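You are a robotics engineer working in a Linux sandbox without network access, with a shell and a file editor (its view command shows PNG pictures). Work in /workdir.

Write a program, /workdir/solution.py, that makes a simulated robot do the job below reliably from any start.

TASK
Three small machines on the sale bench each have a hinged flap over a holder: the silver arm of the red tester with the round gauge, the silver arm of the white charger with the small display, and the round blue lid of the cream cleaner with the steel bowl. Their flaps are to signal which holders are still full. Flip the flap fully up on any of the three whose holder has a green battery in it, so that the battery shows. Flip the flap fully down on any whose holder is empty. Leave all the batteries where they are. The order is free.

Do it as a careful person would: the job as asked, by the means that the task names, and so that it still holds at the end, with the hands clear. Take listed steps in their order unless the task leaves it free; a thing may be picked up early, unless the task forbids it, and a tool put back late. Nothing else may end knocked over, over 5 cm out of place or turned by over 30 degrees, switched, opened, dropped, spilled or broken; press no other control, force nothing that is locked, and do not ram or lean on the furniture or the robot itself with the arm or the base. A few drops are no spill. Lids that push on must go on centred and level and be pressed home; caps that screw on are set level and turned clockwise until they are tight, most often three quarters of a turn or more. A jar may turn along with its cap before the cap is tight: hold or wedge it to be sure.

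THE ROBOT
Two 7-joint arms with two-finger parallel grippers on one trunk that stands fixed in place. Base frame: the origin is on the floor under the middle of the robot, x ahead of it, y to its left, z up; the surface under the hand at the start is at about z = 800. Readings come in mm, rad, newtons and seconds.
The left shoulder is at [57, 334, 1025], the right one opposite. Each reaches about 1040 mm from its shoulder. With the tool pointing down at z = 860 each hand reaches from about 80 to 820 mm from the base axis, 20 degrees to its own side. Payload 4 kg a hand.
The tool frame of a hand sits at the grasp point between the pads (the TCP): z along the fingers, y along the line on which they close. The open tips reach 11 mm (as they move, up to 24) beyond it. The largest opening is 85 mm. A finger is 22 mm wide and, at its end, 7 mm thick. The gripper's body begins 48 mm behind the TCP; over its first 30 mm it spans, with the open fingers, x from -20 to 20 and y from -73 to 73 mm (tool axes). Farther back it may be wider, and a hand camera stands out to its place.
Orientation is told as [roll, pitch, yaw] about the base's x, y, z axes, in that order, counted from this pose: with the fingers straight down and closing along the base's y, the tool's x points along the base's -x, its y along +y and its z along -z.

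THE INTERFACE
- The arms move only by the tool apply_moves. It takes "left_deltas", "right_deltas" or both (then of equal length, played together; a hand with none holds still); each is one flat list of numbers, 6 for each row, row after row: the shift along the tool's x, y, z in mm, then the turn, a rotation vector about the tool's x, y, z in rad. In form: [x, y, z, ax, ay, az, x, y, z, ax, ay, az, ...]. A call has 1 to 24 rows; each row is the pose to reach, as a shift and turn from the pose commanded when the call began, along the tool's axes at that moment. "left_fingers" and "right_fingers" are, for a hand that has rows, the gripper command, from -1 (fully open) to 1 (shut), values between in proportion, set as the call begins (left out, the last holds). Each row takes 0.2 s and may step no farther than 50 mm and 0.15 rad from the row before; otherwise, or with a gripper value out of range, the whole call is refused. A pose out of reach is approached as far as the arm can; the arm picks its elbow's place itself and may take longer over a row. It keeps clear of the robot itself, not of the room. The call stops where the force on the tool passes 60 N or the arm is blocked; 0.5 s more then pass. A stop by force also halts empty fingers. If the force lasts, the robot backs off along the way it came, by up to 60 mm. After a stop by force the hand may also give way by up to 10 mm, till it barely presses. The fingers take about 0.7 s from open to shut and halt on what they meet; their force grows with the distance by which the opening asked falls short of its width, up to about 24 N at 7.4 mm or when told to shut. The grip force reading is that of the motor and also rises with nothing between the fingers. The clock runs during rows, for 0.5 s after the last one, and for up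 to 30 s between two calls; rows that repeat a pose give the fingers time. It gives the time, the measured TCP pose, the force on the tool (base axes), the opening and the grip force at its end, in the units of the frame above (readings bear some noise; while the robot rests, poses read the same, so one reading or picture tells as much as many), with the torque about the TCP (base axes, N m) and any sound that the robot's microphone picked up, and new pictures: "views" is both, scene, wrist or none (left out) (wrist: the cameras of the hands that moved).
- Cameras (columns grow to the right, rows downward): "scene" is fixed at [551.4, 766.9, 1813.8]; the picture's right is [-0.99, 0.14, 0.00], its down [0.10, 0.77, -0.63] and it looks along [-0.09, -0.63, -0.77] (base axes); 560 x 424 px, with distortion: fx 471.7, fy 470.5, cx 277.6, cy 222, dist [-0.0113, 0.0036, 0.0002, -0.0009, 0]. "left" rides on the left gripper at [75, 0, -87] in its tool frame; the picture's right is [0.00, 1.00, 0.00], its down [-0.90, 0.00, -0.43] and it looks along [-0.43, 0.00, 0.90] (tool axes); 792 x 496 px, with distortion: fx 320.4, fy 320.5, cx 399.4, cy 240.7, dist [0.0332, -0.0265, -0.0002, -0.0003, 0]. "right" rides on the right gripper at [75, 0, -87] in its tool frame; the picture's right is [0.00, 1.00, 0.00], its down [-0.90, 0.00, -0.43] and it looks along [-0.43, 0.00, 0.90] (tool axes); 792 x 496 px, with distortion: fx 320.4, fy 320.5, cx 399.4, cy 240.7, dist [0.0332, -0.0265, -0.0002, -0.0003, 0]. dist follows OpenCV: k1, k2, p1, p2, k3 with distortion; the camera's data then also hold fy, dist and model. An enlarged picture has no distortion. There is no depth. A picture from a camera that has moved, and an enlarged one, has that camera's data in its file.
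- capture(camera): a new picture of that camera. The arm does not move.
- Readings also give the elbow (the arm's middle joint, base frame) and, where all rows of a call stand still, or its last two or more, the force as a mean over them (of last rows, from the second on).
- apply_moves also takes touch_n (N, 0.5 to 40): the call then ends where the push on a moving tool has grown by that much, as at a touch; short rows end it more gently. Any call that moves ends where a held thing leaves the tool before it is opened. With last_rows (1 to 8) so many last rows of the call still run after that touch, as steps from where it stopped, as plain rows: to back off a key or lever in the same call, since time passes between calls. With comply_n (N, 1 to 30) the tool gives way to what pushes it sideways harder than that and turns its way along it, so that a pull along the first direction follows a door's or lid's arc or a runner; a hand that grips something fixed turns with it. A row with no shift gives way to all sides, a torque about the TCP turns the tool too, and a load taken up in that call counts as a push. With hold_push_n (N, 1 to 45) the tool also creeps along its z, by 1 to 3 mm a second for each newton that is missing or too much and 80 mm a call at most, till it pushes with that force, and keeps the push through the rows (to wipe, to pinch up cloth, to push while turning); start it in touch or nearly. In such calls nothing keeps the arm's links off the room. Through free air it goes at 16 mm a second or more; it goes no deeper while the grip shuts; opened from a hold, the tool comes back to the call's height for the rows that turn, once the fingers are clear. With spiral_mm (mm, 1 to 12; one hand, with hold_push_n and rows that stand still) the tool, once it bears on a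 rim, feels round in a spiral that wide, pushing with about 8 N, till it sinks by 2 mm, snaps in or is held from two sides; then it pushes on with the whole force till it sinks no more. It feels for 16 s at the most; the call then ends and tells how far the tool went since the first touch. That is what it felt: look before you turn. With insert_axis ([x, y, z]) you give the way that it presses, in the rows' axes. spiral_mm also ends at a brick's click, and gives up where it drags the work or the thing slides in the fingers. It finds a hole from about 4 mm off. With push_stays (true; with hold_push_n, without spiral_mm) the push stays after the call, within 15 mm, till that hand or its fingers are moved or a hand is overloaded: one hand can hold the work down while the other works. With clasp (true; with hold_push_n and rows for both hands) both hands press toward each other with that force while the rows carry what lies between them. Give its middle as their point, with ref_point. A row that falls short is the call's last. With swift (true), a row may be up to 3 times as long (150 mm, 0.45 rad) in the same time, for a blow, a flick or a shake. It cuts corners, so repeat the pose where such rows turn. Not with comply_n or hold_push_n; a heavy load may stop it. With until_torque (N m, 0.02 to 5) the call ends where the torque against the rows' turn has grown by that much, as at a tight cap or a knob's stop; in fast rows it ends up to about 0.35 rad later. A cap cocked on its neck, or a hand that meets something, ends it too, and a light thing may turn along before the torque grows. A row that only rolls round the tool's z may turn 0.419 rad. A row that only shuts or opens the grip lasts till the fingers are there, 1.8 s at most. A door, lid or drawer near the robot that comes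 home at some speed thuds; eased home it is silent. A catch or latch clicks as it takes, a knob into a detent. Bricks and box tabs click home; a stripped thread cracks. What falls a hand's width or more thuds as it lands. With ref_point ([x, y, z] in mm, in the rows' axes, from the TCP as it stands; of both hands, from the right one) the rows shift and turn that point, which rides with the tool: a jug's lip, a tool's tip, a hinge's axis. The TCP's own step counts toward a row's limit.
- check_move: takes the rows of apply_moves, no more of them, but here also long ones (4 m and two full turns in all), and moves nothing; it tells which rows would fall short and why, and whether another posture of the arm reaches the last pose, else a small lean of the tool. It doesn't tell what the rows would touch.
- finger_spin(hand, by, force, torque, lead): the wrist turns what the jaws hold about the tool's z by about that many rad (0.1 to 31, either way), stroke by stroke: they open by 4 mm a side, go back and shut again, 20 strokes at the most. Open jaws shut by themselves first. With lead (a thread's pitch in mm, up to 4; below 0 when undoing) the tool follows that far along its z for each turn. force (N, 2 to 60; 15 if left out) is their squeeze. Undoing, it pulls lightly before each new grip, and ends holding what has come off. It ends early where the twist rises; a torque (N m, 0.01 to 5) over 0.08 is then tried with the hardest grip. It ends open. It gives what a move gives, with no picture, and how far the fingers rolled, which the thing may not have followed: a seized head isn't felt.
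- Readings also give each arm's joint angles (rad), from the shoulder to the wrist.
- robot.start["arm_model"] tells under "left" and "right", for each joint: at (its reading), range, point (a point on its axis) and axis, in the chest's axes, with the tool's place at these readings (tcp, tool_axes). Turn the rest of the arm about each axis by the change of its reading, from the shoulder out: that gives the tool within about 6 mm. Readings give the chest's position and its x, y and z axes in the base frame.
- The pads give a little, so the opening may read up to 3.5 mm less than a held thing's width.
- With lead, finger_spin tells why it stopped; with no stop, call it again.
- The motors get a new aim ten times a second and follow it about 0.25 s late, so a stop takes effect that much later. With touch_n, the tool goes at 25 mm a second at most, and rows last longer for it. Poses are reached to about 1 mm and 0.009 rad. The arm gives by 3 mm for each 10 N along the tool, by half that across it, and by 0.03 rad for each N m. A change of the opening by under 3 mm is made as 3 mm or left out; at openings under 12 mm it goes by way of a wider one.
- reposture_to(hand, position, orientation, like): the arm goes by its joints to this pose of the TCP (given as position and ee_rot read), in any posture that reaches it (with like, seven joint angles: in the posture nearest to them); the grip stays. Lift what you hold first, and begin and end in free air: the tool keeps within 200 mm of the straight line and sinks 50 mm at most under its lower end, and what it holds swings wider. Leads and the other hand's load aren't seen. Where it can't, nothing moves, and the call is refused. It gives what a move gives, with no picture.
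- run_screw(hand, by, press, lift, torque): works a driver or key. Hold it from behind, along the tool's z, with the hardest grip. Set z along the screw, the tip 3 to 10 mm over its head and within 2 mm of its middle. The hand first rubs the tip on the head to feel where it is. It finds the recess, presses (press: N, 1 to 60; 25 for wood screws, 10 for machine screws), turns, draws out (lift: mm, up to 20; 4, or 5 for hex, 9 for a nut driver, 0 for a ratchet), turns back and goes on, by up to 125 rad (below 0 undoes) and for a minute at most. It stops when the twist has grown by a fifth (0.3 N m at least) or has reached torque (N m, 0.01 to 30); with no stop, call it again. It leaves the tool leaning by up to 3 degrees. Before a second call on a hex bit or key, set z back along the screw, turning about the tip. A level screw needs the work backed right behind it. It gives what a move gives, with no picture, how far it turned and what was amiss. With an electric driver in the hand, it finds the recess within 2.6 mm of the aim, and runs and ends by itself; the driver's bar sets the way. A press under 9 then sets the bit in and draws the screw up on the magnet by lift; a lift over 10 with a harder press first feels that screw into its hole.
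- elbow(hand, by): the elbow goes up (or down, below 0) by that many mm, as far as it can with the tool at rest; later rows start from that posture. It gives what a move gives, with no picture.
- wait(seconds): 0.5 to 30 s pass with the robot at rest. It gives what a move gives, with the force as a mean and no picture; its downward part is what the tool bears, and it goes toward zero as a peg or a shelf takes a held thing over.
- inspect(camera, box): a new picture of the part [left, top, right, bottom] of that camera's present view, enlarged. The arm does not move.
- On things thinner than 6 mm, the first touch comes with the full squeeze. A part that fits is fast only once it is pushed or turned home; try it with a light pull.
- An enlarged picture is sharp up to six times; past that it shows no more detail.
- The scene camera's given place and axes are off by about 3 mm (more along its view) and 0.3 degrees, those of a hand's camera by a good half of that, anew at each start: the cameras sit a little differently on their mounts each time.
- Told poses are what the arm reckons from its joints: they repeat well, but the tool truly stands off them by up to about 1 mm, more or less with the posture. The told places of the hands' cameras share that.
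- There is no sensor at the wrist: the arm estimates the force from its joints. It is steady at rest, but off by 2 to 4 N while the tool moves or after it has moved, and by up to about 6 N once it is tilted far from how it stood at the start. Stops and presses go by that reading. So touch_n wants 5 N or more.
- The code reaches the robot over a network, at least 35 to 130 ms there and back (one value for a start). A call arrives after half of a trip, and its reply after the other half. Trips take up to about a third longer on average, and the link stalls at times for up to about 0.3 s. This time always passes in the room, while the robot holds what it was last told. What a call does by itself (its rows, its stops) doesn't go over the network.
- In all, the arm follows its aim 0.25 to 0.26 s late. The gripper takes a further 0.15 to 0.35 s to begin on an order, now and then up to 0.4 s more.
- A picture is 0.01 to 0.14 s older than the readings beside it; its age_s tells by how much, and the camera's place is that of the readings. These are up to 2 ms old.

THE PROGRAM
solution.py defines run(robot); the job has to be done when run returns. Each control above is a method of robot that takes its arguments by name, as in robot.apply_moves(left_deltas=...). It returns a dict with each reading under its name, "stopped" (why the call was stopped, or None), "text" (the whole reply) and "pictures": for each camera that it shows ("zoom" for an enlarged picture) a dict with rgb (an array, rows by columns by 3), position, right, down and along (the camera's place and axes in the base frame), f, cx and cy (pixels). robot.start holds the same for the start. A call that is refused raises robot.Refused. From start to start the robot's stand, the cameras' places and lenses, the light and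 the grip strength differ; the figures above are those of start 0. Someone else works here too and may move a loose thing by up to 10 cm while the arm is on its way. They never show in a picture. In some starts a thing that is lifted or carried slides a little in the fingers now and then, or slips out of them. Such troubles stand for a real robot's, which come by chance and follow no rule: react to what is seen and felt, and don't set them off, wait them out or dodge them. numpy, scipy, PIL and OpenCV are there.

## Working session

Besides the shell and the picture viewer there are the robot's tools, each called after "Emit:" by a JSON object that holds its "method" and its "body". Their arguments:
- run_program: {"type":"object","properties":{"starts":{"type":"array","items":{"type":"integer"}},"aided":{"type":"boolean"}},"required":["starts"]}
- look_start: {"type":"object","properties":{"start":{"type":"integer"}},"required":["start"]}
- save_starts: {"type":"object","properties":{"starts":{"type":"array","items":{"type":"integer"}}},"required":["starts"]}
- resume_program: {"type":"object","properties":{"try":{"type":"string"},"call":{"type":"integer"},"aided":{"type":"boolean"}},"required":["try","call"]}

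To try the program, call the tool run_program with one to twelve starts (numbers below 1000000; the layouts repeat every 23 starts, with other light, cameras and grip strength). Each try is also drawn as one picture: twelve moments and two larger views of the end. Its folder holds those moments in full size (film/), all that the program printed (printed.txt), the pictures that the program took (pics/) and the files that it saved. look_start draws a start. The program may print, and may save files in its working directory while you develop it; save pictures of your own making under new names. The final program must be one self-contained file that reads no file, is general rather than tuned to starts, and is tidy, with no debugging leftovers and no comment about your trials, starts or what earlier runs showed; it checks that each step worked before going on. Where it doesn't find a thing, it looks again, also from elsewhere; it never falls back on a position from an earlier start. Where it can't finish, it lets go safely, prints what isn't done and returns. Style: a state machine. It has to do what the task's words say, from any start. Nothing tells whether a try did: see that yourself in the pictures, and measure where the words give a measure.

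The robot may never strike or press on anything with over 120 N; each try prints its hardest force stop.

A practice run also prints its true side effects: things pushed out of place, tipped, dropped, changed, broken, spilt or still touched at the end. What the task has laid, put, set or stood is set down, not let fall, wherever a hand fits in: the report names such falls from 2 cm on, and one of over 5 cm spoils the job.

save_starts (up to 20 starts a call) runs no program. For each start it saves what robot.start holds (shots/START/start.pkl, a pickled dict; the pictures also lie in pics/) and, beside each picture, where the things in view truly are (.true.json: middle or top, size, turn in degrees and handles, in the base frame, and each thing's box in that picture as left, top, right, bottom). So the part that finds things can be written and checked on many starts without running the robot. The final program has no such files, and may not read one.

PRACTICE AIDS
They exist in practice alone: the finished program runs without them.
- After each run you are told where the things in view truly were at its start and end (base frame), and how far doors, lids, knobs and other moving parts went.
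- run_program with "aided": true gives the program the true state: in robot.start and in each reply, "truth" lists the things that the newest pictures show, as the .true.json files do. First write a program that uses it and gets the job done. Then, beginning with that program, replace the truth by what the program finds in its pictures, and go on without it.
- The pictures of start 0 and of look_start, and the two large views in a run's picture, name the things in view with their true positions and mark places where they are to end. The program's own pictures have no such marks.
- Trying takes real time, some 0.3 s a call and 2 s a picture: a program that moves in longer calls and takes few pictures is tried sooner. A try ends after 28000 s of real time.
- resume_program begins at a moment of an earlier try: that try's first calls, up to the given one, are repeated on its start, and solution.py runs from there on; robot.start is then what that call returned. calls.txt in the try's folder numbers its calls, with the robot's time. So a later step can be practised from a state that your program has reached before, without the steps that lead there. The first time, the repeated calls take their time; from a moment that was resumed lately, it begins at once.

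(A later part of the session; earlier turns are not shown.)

View /workdir/v/s1.png

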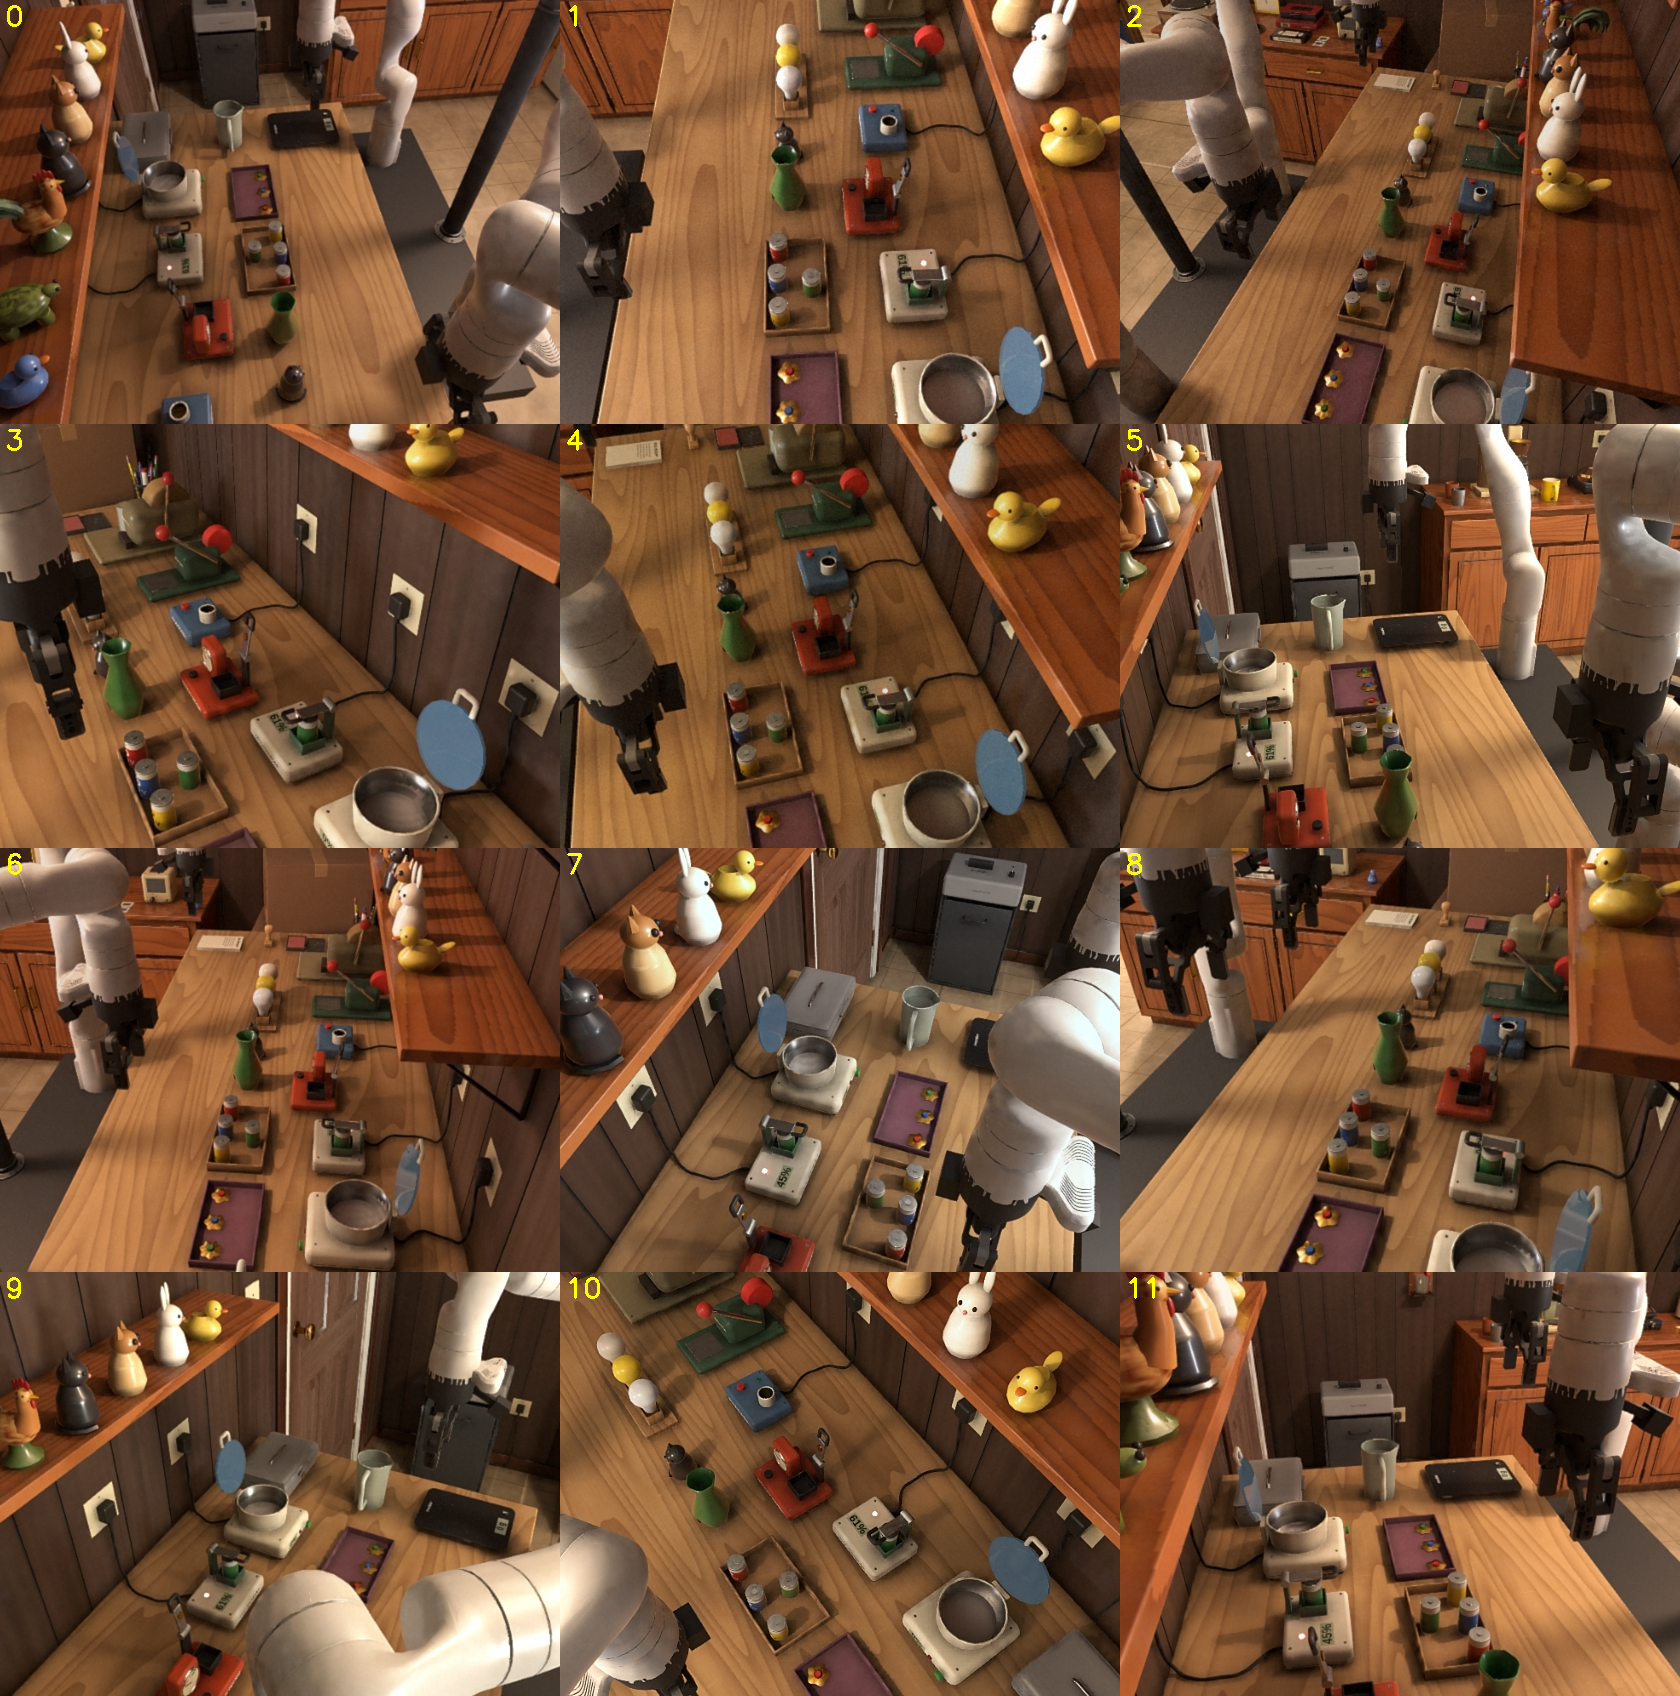

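View /workdir/v/s2.png

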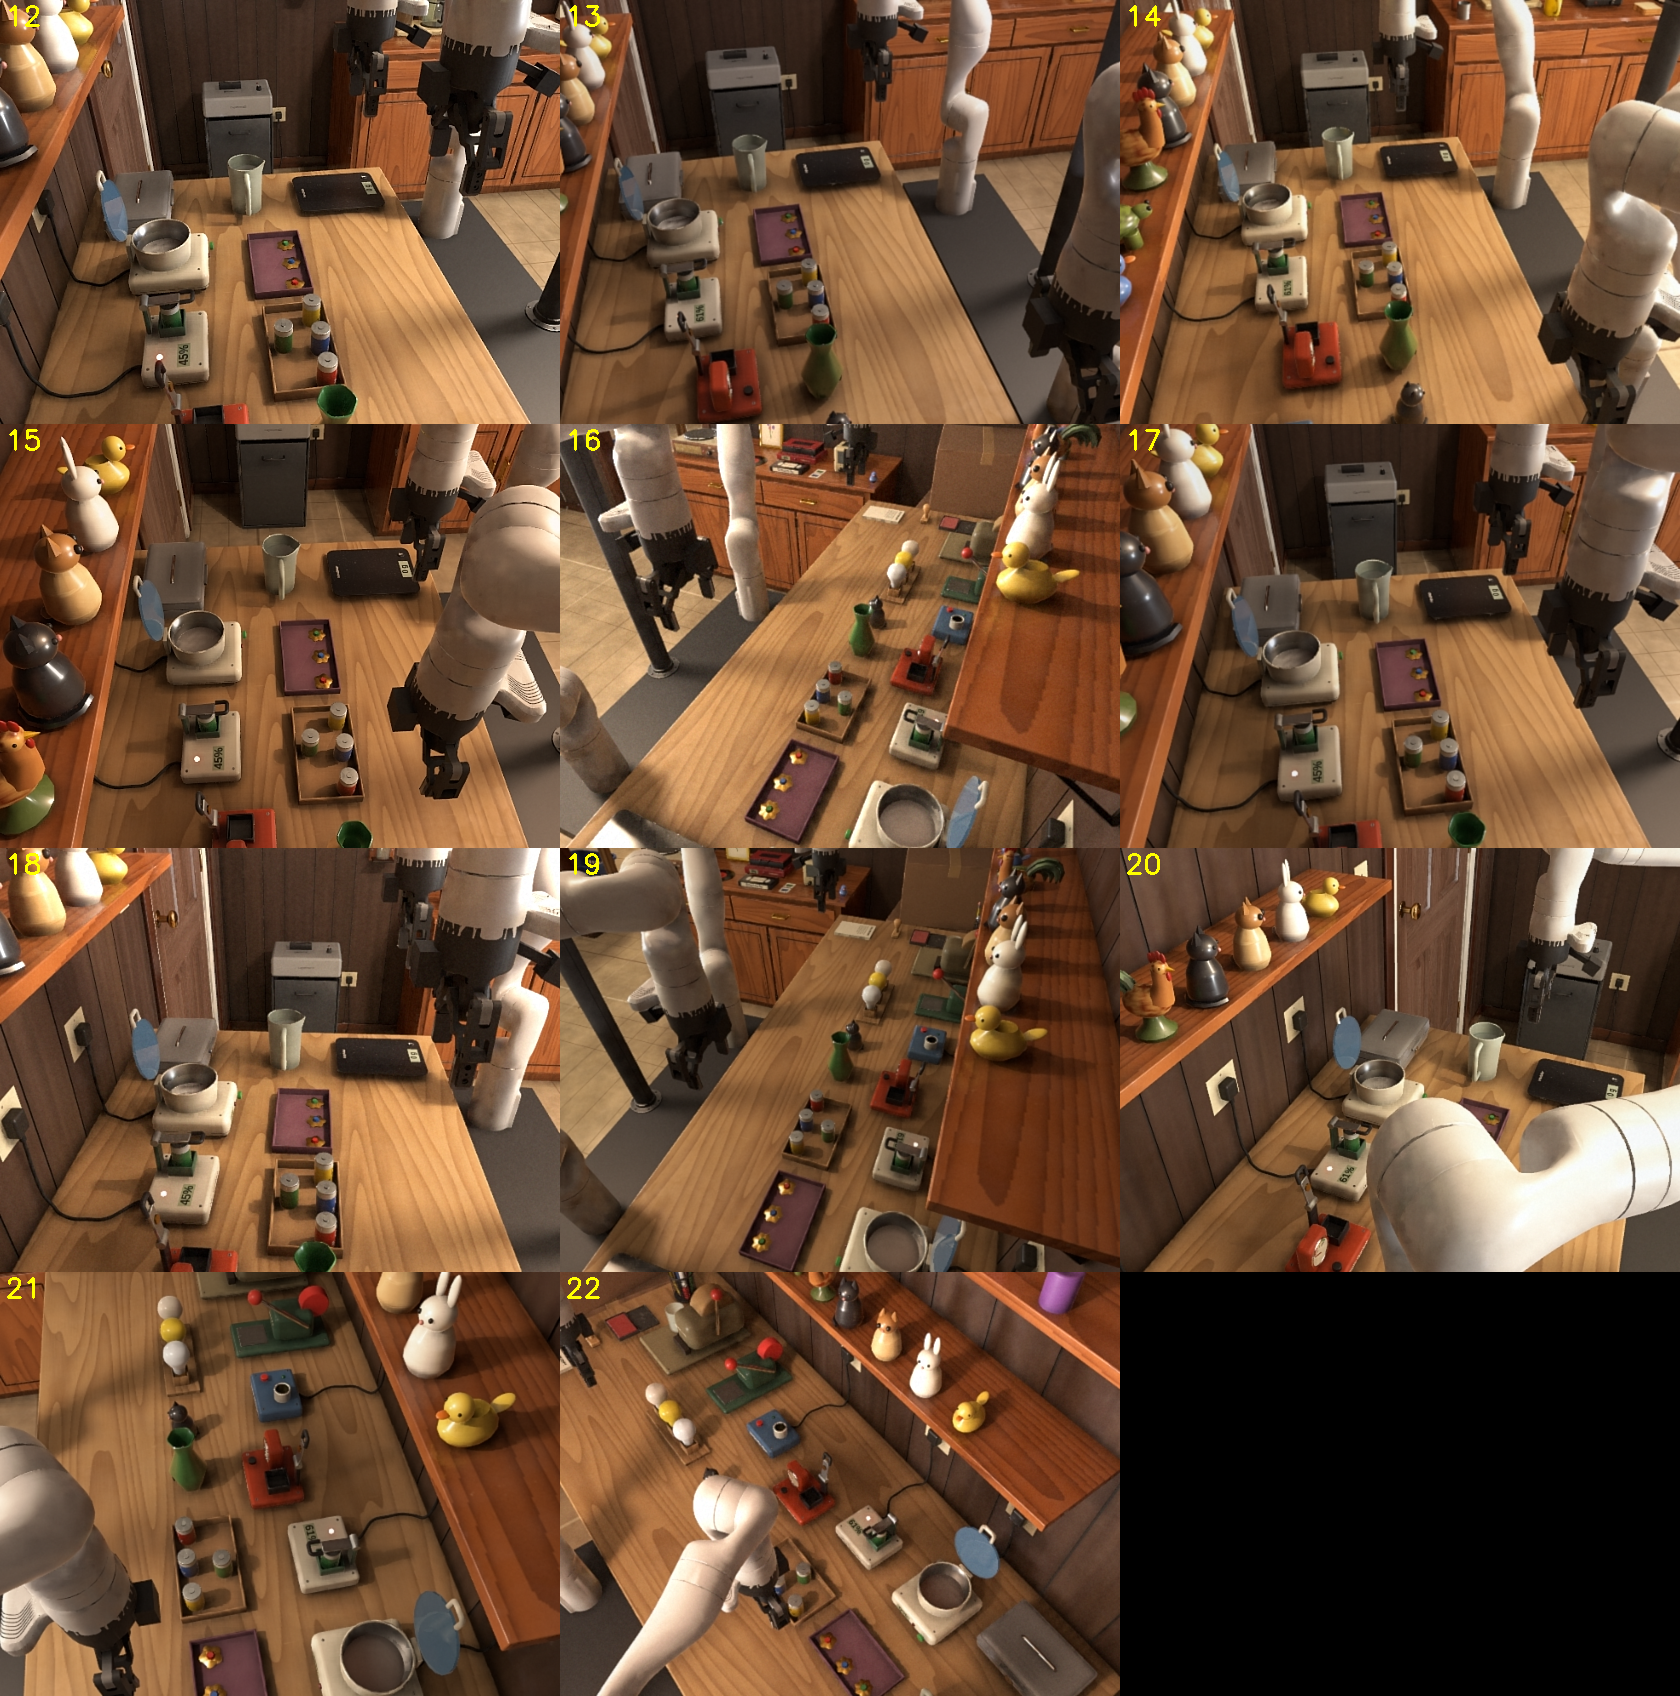

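View /workdir/v/r1.png

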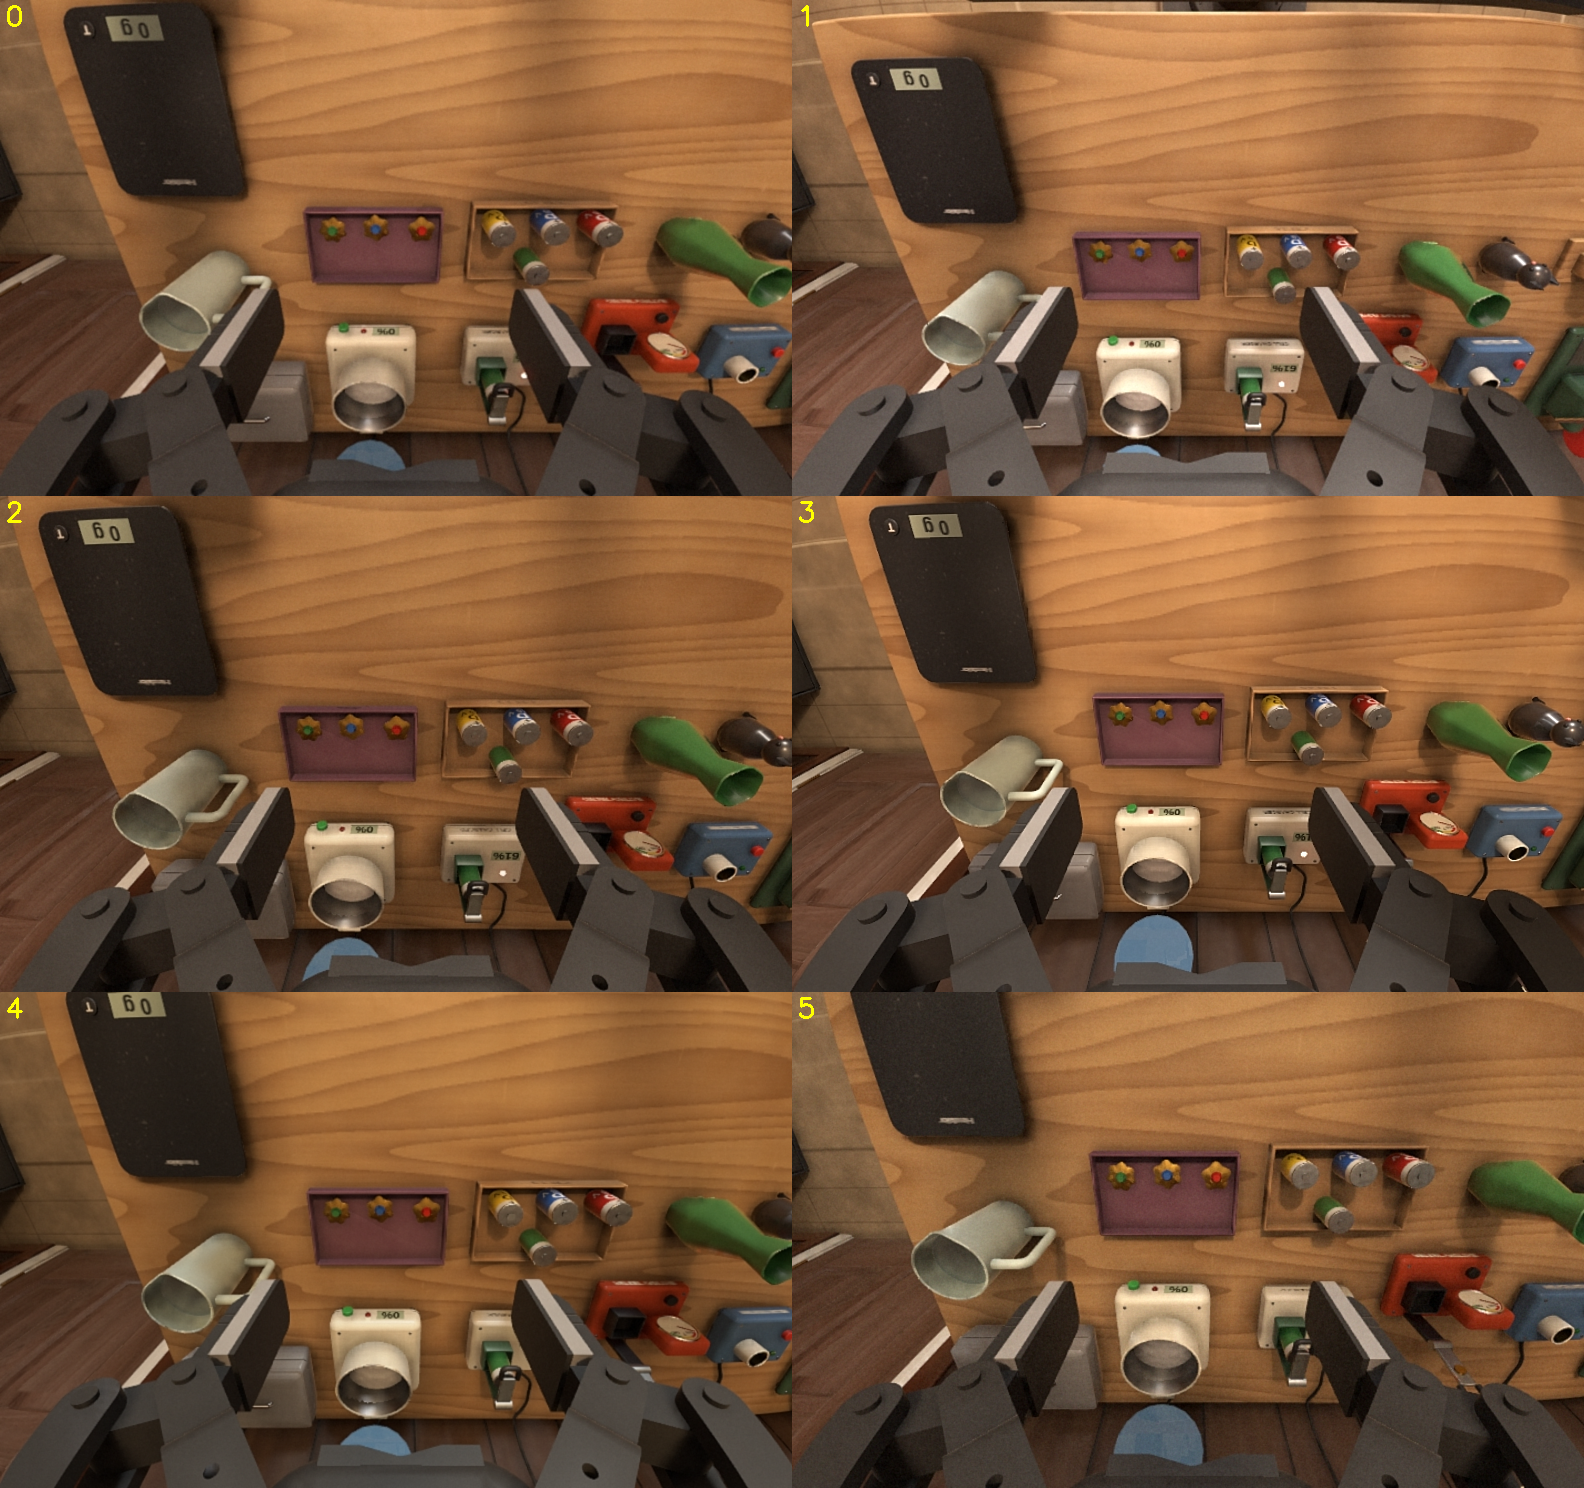

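```bash
cd /workdir; cat > geo.py <<'E'
import pickle,json,cv2,numpy as np
def load(i): return pickle.load(open(f'shots/{i}/start.pkl','rb'))
def K(p): return np.array([[p['f'],0,p['cx']],[0,p.get('fy',p['f']),p['cy']],[0,0,1.]])
def D(p): return np.array(p.get('dist',np.zeros(5)) if p.get('dist') is not None else np.zeros(5),float)
def Rc(p): return np.array([p['right'],p['down'],p['along']],float)
def ray(p,uv):
    n=cv2.undistortPoints(np.array([[uv]],float),K(p),D(p))[0,0]
    d=Rc(p).T@np.array([n[0],n[1],1]); return np.array(p['position'],float),d/np.linalg.norm(d)
def proj(p,X):
    X=(np.atleast_2d(X)-np.array(p['position']))@Rc(p).T
    return cv2.projectPoints(X.astype(float),np.zeros(3),np.zeros(3),K(p),D(p))[0][:,0]
def tri(rays):
    A=np.zeros((3,3));b=np.zeros(3)
    for o,d in rays:
        M=np.eye(3)-np.outer(d,d);A+=M;b+=M@o
    x=np.linalg.solve(A,b)
    return x,[round(float(np.linalg.norm(np.cross(x-o,d))),1) for o,d in rays]
def onplane(p,uv,ax,val):
    o,d=ray(p,uv); return o+d*(val-o[ax])/d[ax]
def loadpic(path):
    p=json.load(open(path[:-4]+'.json')); p['rgb']=cv2.imread(path)[:,:,::-1].copy(); return p
E
python3 -c "
from geo import *
np.set_printoptions(precision=0,suppress=True)
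S=lambda i:load(i)['pictures']['scene']
# shelf front right corner (top), same offset starts 2,16,19,21,22
r=[ray(S(2),(1511-1120,359)),ray(S(16),(946-560,724-424)),ray(S(19),(927-560,1202-848)),ray(S(21),(501,1643-1272)),ray(S(22),(1043-560,1524-1272)),ray(S(20),(1388-1120,880-848))]
print(tri(r))
# vase top
r=[ray(S(2),(1391-1120,193)),ray(S(16),(861-560,608-424)),ray(S(19),(840-560,1036-848)),ray(S(21),(181,1437-1272)),ray(S(14),(1400-1120,308))]
print(tri(r))
r=[ray(S(13),(749-560,143))]
r=[ray(S(14),(1337-1120,134)),ray(S(15),(281,545-424)),ray(S(17),(1373-1120,568-424)),ray(S(20),(1483-1120,1030-848))]
print(tri(r))
"
```

```text
(array([ 752., -347., 1316.]), [6.2, 3.7, 3.8, 7.2, 4.6, 9.8])
(array([476., 224., 955.]), [4.5, 6.5, 3.0, 5.3, 1.8])
(array([ 547., -430.,  952.]), [6.3, 6.2, 3.0, 2.3])
```

```bash
cd /workdir; cat > lib0.py <<'E'
import numpy as np, pickle
from scipy.spatial.transform import Rotation as Rot
R0=np.diag([-1.,1,-1])
def ori(tilt,yaw=0,roll=0):
    return Rot.from_euler('z',yaw,degrees=True).as_matrix()@Rot.from_euler('y',-tilt,degrees=True).as_matrix()@R0@Rot.from_euler('z',roll,degrees=True).as_matrix()
class Arm:
    def __init__(s,robot,side):
        s.robot=robot;s.side=side;s.take(robot.start)
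    def take(s,r):
        s.r=r;s.p=np.array(r[s.side+'_position'],float)
        s.R=Rot.from_euler('xyz',r[s.side+'_ee_rot']).as_matrix()@R0
    def rows(s,poses,step=40,turn=0.13):
        out=[];p,R=s.p,s.R
        for q,Q in poses:
            q=np.array(q,float);w=Rot.from_matrix(R.T@Q).as_rotvec()
            n=max(1,int(np.ceil(max(np.linalg.norm(q-p)/step,np.linalg.norm(w)/turn))))
            for k in range(1,n+1): out.append((p+(q-p)*k/n,R@Rot.from_rotvec(w*k/n).as_matrix()))
            p,R=q,Q
        return out
    def flat(s,rows):
        f=[]
        for q,Q in rows: f+=list(s.R.T@(q-s.p))+list(Rot.from_matrix(s.R.T@Q).as_rotvec())
        return [float(v) for v in f]
    def go(s,poses,step=40,turn=0.13,fingers=None,views=None,**kw):
        rows=s.rows(poses,step,turn)
        while rows:
            part,rows=rows[:20],rows[20:]
            a={s.side+'_deltas':s.flat(part),**kw}
            if fingers is not None: a[s.side+'_fingers']=fingers
            if views and not rows: a['views']=views
            s.take(s.robot.apply_moves(**a))
            if s.r['stopped']: break
        print(s.side,'t',s.r['t'],'at',s.p,'err',np.round(s.p-np.array(poses[-1][0]),1),np.round(np.degrees(Rot.from_matrix(s.R.T@poses[-1][1]).magnitude()),1),'F',s.r[s.side+'_ft_force'],'open',s.r[s.side+'_opening'],'q',s.r[s.side+'_joint angles'],s.r['stopped'])
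        return s.r
E
cat lib0.py > solution.py; cat >> solution.py <<'E'
def run(robot):
    R=Arm(robot,'right');L=Arm(robot,'left')
    print(robot.inspect(camera='scene',box=[260,0,400,110])['text'])
    print(robot.inspect(camera='scene',box=[400,290,560,424])['text'])
    r=R.go([([560,-180,1120],ori(35))],views='both');print(r['text'])
    R.go([([600,-80,1080],ori(30))],views='wrist')
    R.go([([600,40,1080],ori(30))],views='wrist')
    R.go([([600,140,1080],ori(30))],views='wrist')
    R.go([([600,260,1080],ori(30))],views='wrist')
    R.go([([560,0,1120],ori(45,0,0)),([560,0,1120],ori(45,0,90)),([560,0,1120],ori(45,0,180))],views='both')
E
```

```text
(no output)
```

Emit:
{"method": "run_program", "body": {"starts": [0]}}

```text
start 0: the program ran to its end; ended at 16 s after 9 calls; force stops 0; side effects: none; picture: runs/003_start0/film.png
truly, at the start (base frame, mm): battery tester contact arm middle [696.0, 220.0, 930.0], turned to 100.0 degrees (shut 0.0, open 100.0); jewelry cleaner lid middle [815.0, -180.0, 975.0], turned to 100.0 degrees (shut 0.0, open 100.0); charger contact arm middle [717.0, 20.0, 910.0], turned to 4.1 degrees (shut 0.0, open 100.0); daylight light bulb middle [485.0, 570.0, 869.0], turned 90.0 degrees; porch light bulb middle [485.0, 650.0, 869.0], turned 90.0 degrees; flashlight battery middle [454.0, 4.0, 834.0], turned -95.0 degrees; rhinestone brooch middle [467.0, -168.0, 809.0], turned -86.0 degrees; rhinestone brooch middle [468.0, -100.0, 809.0], turned -86.0 degrees; rhinestone brooch middle [469.0, -232.0, 809.0], turned -97.0 degrees; brooch box middle [495.0, -170.0, 810.0], turned -90.0 degrees; frosted light bulb middle [485.0, 730.0, 869.0], turned 90.0 degrees; flashlight battery middle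 [452.0, 74.0, 834.0], turned -84.0 degrees; rechargeable battery middle [515.0, 60.0, 834.0], turned 90.0 degrees; ceramic cat figurine middle [475.0, 410.0, 851.0], turned -90.0 degrees; bulb holder block middle [485.0, 650.0, 820.0], turned -90.0 degrees; battery box middle [485.0, 70.0, 812.0], turned -90.0 degrees
truly, at the end (base frame, mm): battery tester contact arm middle [696.0, 220.0, 930.0], turned to 100.0 degrees (shut 0.0, open 100.0); jewelry cleaner lid middle [815.0, -180.0, 975.0], turned to 100.0 degrees (shut 0.0, open 100.0); charger contact arm middle [717.0, 20.0, 910.0], turned to 4.1 degrees (shut 0.0, open 100.0); rechargeable battery middle [710.0, 20.0, 874.0], turned 90.0 degrees; rechargeable battery middle [515.0, 60.0, 834.0], turned 90.0 degrees; flashlight battery middle [454.0, 4.0, 834.0], turned -95.0 degrees; flashlight battery middle [452.0, 74.0, 834.0], turned -84.0 degrees; battery box middle [485.0, 70.0, 812.0], turned -90.0 degrees; ceramic duck figurine middle [803.0, -78.0, 1354.0], turned -96.0 degrees; ceramic rabbit figurine middle [790.0, 29.0, 1383.0], turned -91.0 degrees; battery charger middle [705.0, 50.0, 851.0], turned -90.0 degrees; flashlight battery middle [454.0, 144.0, 834.0], turned -87.0 degrees; rhinestone brooch middle [468.0, -100.0, 809.0], turned -86.0 degrees; daylight light bulb middle [485.0, 570.0, 869.0], turned 90.0 degrees; ceramic owl figurine middle [792.0, 142.0, 1371.0], turned -84.0 degrees; brooch box middle [495.0, -170.0, 810.0], turned -90.0 degrees
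truly, parts that move: battery tester contact arm turns from 0 (shut) to 100 (open) degrees: 100 at the start, 100 to 100 on the way, 100 at the end; jewelry cleaner lid turns from 0 (shut) to 100 (open) degrees: 100 at the start, 100 to 100 on the way, 100 at the end; charger contact arm turns from 0 (shut) to 100 (open) degrees: 4.1 at the start, 4.1 to 4.1 on the way, 4.1 at the end; jewelry cleaner start button slides from 0 (shut) to 4 (open) mm: -0 at the start, -0 to -0 on the way, -0 at the end; gauge needle turns from 0 (shut) to 120 (open) degrees: -0 at the start, -0 to -0 on the way, -0 at the end; battery test button slides from 0 (shut) to 4 (open) mm: -0 at the start, -0 to -0 on the way, -0 at the end
3.78 times; it has an f, cx and cy of its own
3.10 times; it has an f, cx and cy of its own
right t 2.0 at [ 560.2 -180.3 1120.6] err [ 0.2 -0.3  0.6] 0.3 F [-2.5, 1.0, -1.5] open 85.2 q [0.436, 0.119, 0.005, 1.669, 0.337, 0.82, 2.545] None
t: 2.0
left_position: [307.9, 577.4, 1193.7]
left_ee_rot: [0.0, 0.0, 0.0]
left_ft_force: [-0.9, 0.2, -0.4]
left_wrist_torque: [-0.02, -0.14, 0.01]
left_opening: 85.2
left_finger_force: 0.0
left_joint angles: [-0.609, 0.094, 0.208, 1.286, -0.019, 1.763, -2.33]
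left_elbow: [90.8, 357.9, 1444.0]
right_position: [560.2, -180.3, 1120.6]
right_ee_rot: [-0.004, -0.607, 0.0]
right_ft_force: [-2.5, 1.0, -1.5]
right_wrist_torque: [-0.3, -0.24, 0.0]
right_opening: 85.2
right_finger_force: 0.1
right_joint angles: [0.436, 0.119, 0.005, 1.669, 0.337, 0.82, 2.545]
right_elbow: [107.0, -313.9, 1442.9]
right joints allow a turn about the tool's z of: [5.76, -0.524]
chest position: [0.1, 0.1, 1024.7]
chest axes: [[1.0, 0.0, 0.0], [0.0, 1.0, 0.0], [0.0, 0.0, 1.0]]
right t 3.2 at [ 600.2  -80.3 1079.9] err [ 0.2 -0.3 -0.1] 0.6 F [-1.0, 1.7, -0.1] open 85.2 q [0.574, 0.37, -0.003, 1.428, 0.36, 0.922, 2.402] None
right t 4.6 at [ 599.4   40.2 1080.6] err [-0.6  0.2  0.6] 0.2 F [-2.2, 0.6, 0.9] open 85.2 q [0.75, 0.553, -0.024, 1.126, 0.412, 1.101, 2.255] None
right t 5.8 at [ 598.9  140.  1081.5] err [-1.1  0.   1.5] 0.3 F [-2.7, 0.5, 0.8] open 85.2 q [0.873, 0.77, -0.026, 0.731, 0.429, 1.312, 2.215] None
right t 7.5 at [ 599.6  209.6 1079.1] err [ -0.4 -50.4  -0.9] 0.4 F [-1.5, -0.3, -0.4] open 85.2 q [0.948, 1.101, 0.005, 0.035, 0.412, 1.665, 2.307] None
right t 15.7 at [ 5.6030e+02 -5.0000e-01  1.1196e+03] err [ 0.3 -0.5 -0.4] 0.3 F [-2.3, 2.7, 2.5] open 85.2 q [1.389, 0.361, 0.752, 1.559, 0.393, 0.737, -0.96] None
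```

```bash
cd /workdir; ls runs/003_start0 runs/003_start0/pics; cat runs/003_start0/calls.txt | cut -c1-200; cat runs/003_start0/pics/*zoom.json | head -c 700; cat > m.py <<'E'
import sys,cv2,numpy as np
out=sys.argv[1];n=int(sys.argv[2]);W=int(sys.argv[3])
ims=[cv2.imread(f) for f in sys.argv[4:]]
ims=[cv2.resize(i,(W,int(i.shape[0]*W/i.shape[1])),interpolation=cv2.INTER_AREA if i.shape[1]>W else cv2.INTER_CUBIC) for i in ims]
H=max(i.shape[0] for i in ims)
ims=[np.vstack([i,np.zeros((H-i.shape[0],W,3),np.uint8)]) for i in ims]
for i,f in zip(ims,sys.argv[4:]): cv2.putText(i,f.replace('runs/','').replace('/pics','')[-32:],(3,14),0,0.45,(0,255,255),1)
while len(ims)%n: ims.append(ims[0]*0)
cv2.imwrite(out,np.vstack([np.hstack(ims[k:k+n]) for k in range(0,len(ims),n)]))
E
python3 m.py v/a.png 2 792 $(ls runs/003_start0/pics/*.png | grep -v 000_ | grep -v left)
```

```text
runs/003_start0:
calls.txt
film
film.png
pics
printed.txt
solution.py

runs/003_start0/pics:
000_left.json
000_left.png
000_right.json
000_right.png
000_scene.json
000_scene.png
001_zoom.json
001_zoom.png
002_zoom.json
002_zoom.png
003_right.json
003_right.png
003_scene.json
003_scene.png
004_right.json
004_right.png
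005_right.json
005_right.png
006_right.json
006_right.png
007_right.json
007_right.png
011_right.json
011_right.png
011_scene.json
011_scene.png
1 0.1 s inspect
2 0.1 s inspect
3 2.0 s apply_moves
4 3.2 s apply_moves
5 4.6 s apply_moves
6 5.8 s apply_moves
7 7.5 s apply_moves
8 12.8 s apply_moves
9 15.7 s apply_moves
{"position": [551.4, 766.9, 1813.8], "right": [-0.9908, 0.1352, 0.0], "down": [0.1045, 0.7656, -0.6348], "along": [-0.0858, -0.6289, -0.7727], "f": 1784.0, "cx": 80.6, "cy": 844.7, "age_s": 0.023}{"position": [551.4, 766.9, 1813.8], "right": [-0.9908, 0.1352, 0.0], "down": [0.1045, 0.7656, -0.6348], "along": [-0.0858, -0.6289, -0.7727], "f": 1462.3, "cx": -350.9, "cy": -211.7, "age_s": 0.026}
```

View /workdir/v/a.png

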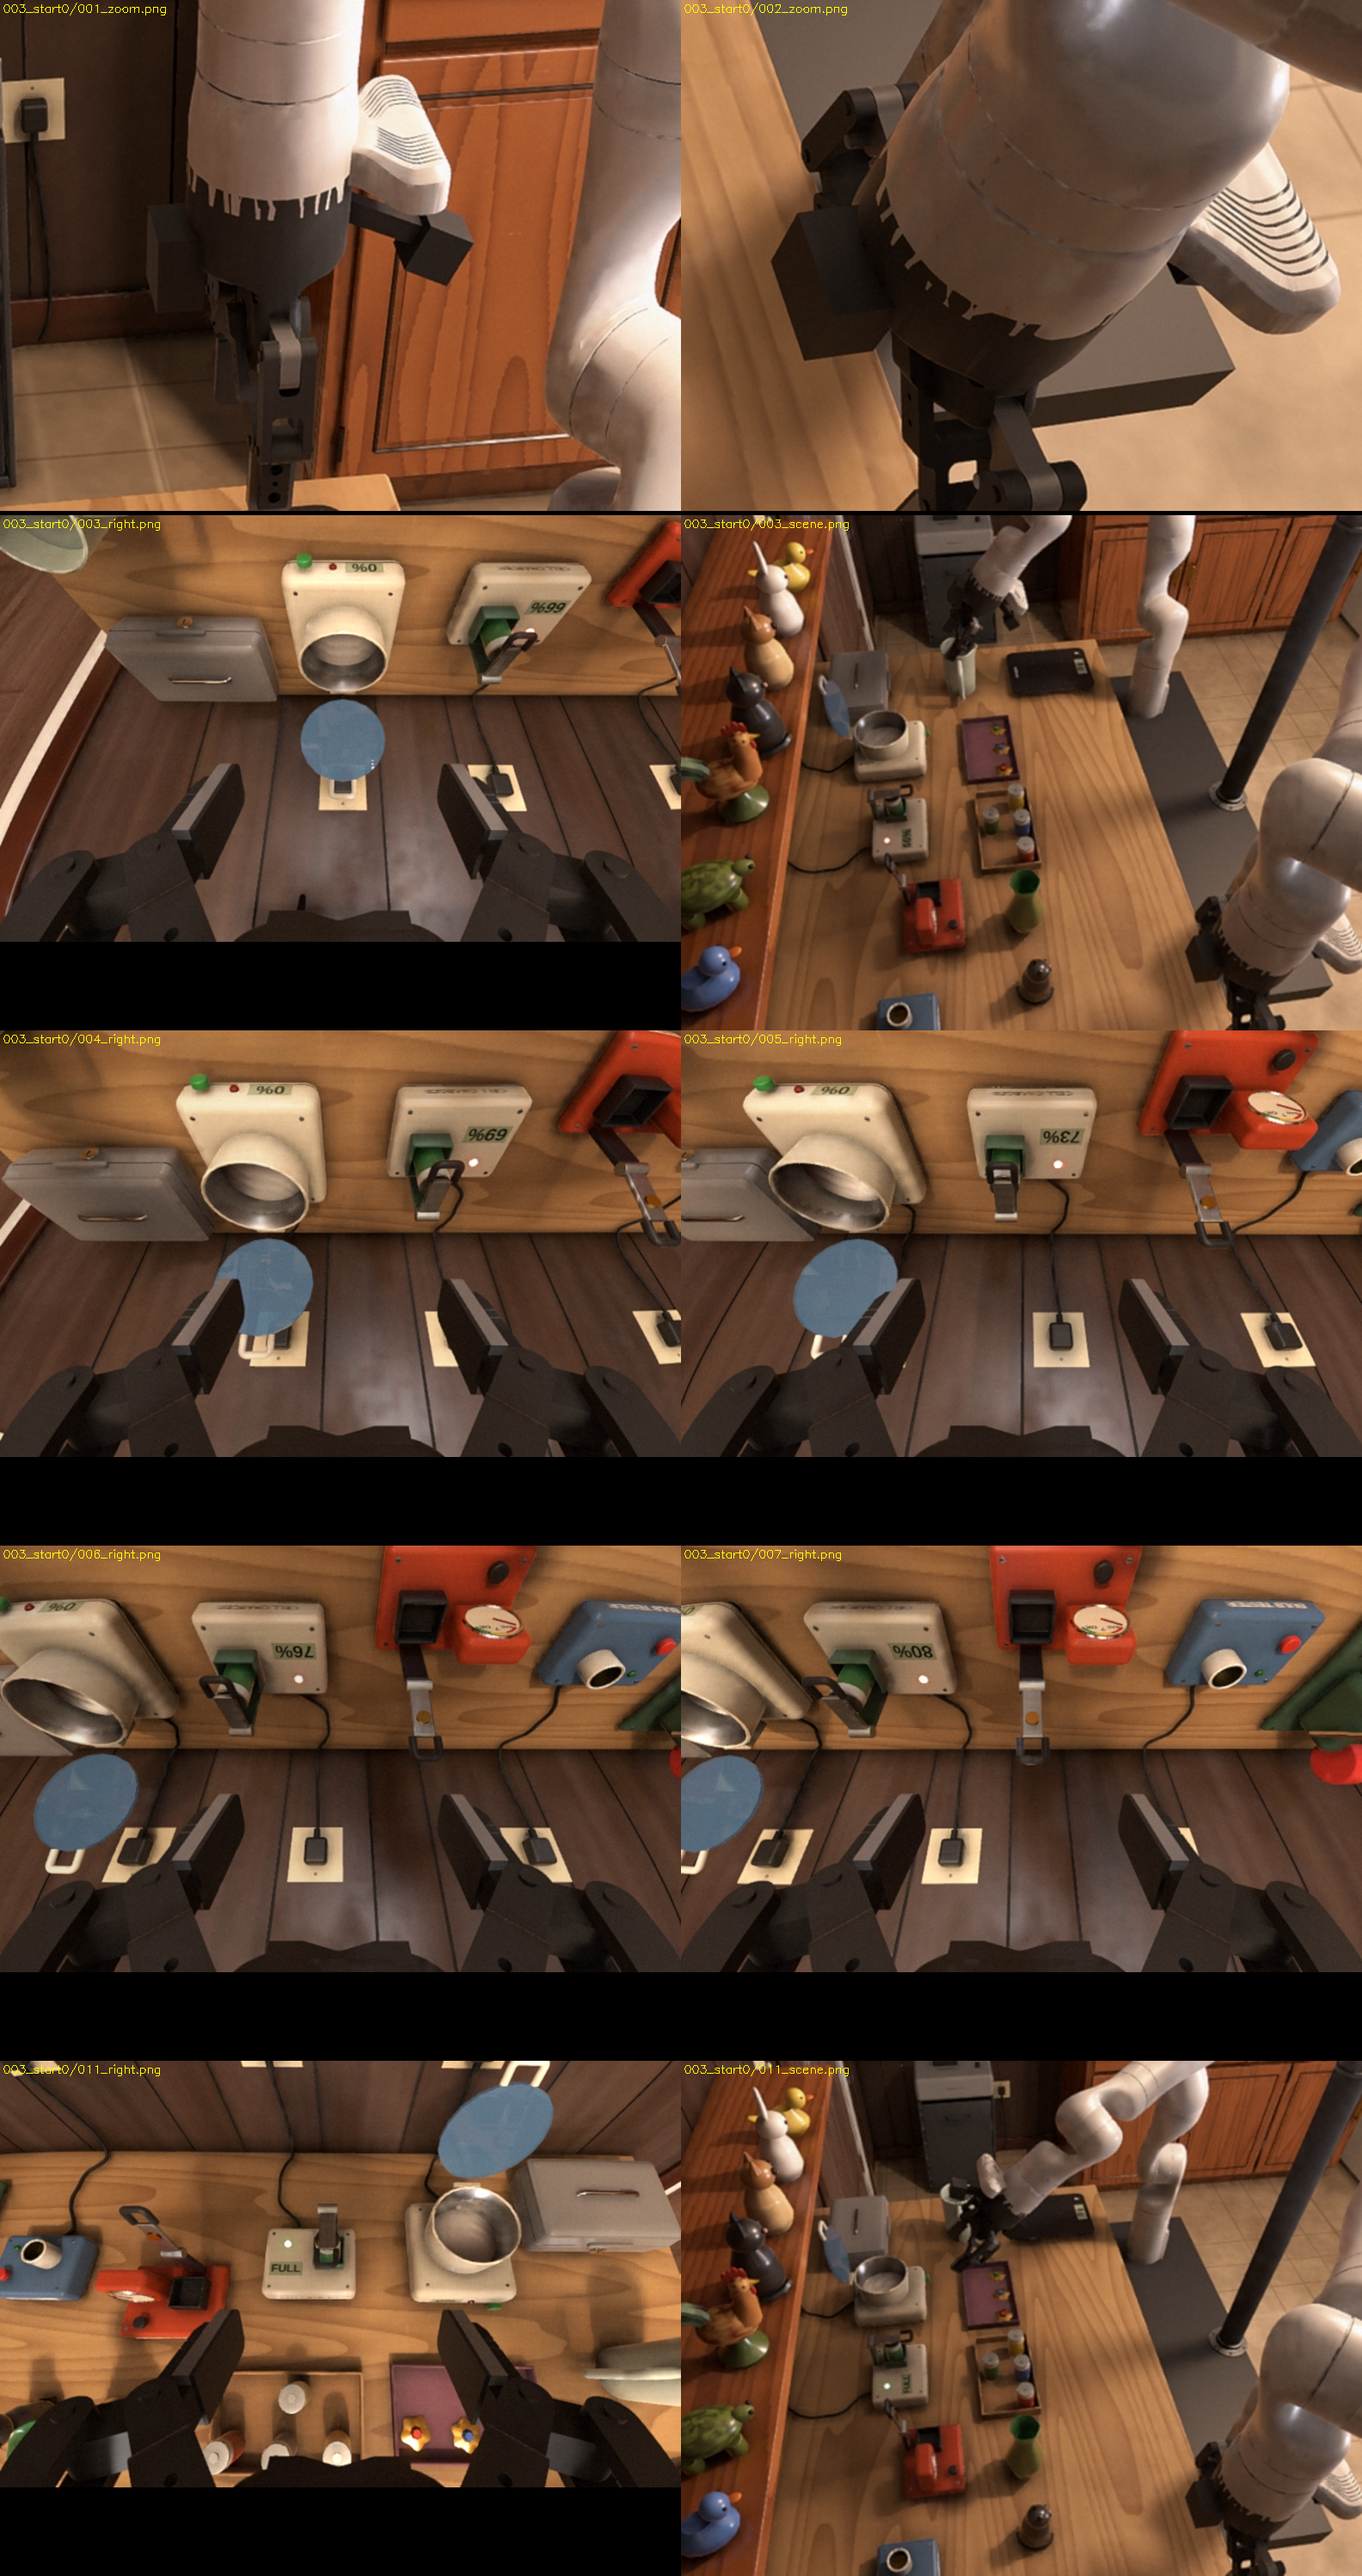

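```bash
cd /workdir; cat >> lib0.py <<'E'
import cv2
def proj(p,X):
    X=(np.atleast_2d(X)-np.array(p['position']))@np.array([p['right'],p['down'],p['along']]).T
    Km=np.array([[p['f'],0,p['cx']],[0,p.get('fy',p['f']),p['cy']],[0,0,1.]])
    return cv2.projectPoints(X.astype(float),np.zeros(3),np.zeros(3),Km,np.array(p.get('dist',np.zeros(5)),float))[0][:,0]
def zoom(robot,cam,p,lo,hi):
    c=np.array([[a,b,d] for a in (lo[0],hi[0]) for b in (lo[1],hi[1]) for d in (lo[2],hi[2])],float)
    uv=proj(p,c);H,W=p['rgb'].shape[:2]
    box=[int(max(0,uv[:,0].min())),int(max(0,uv[:,1].min())),int(min(W,uv[:,0].max())),int(min(H,uv[:,1].max()))]
    r=robot.inspect(camera=cam,box=box);print(box,r['text'],r['pictures']['zoom']['rgb'].shape);return r
E
cat lib0.py > solution.py; cat >> solution.py <<'E'
B={'t':([590,185,800],[720,315,990]),'c':([650,-10,800],[770,110,930]),'l':([660,-255,800],[850,-105,1060])}
def run(robot):
    R=Arm(robot,'right');L=Arm(robot,'left')
    for k in B: zoom(robot,'scene',robot.start['pictures']['scene'],*B[k])
    for pos,o,ks in [([620,-180,1120],ori(30),'lc'),([660,20,1060],ori(35),'ct'),([560,20,1030],ori(50),'ctl'),([720,-60,1080],ori(25,30),'ct')]:
        p=R.go([(pos,o)],views='wrist')['pictures']['right']
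        for k in ks: zoom(robot,'right',p,*B[k])
    R.go([([400,-200,1160],ori(0))])
    for pos,o,ks in [([550,400,1150],ori(20),''),([620,220,1080],ori(30),'tc'),([700,120,1080],ori(15),'tc'),([690,-40,1100],ori(35,-30),'l')]:
        p=L.go([(pos,o)],views='wrist')['pictures']['left']
        for k in ks: zoom(robot,'left',p,*B[k])
E
```

```text
(no output)
```

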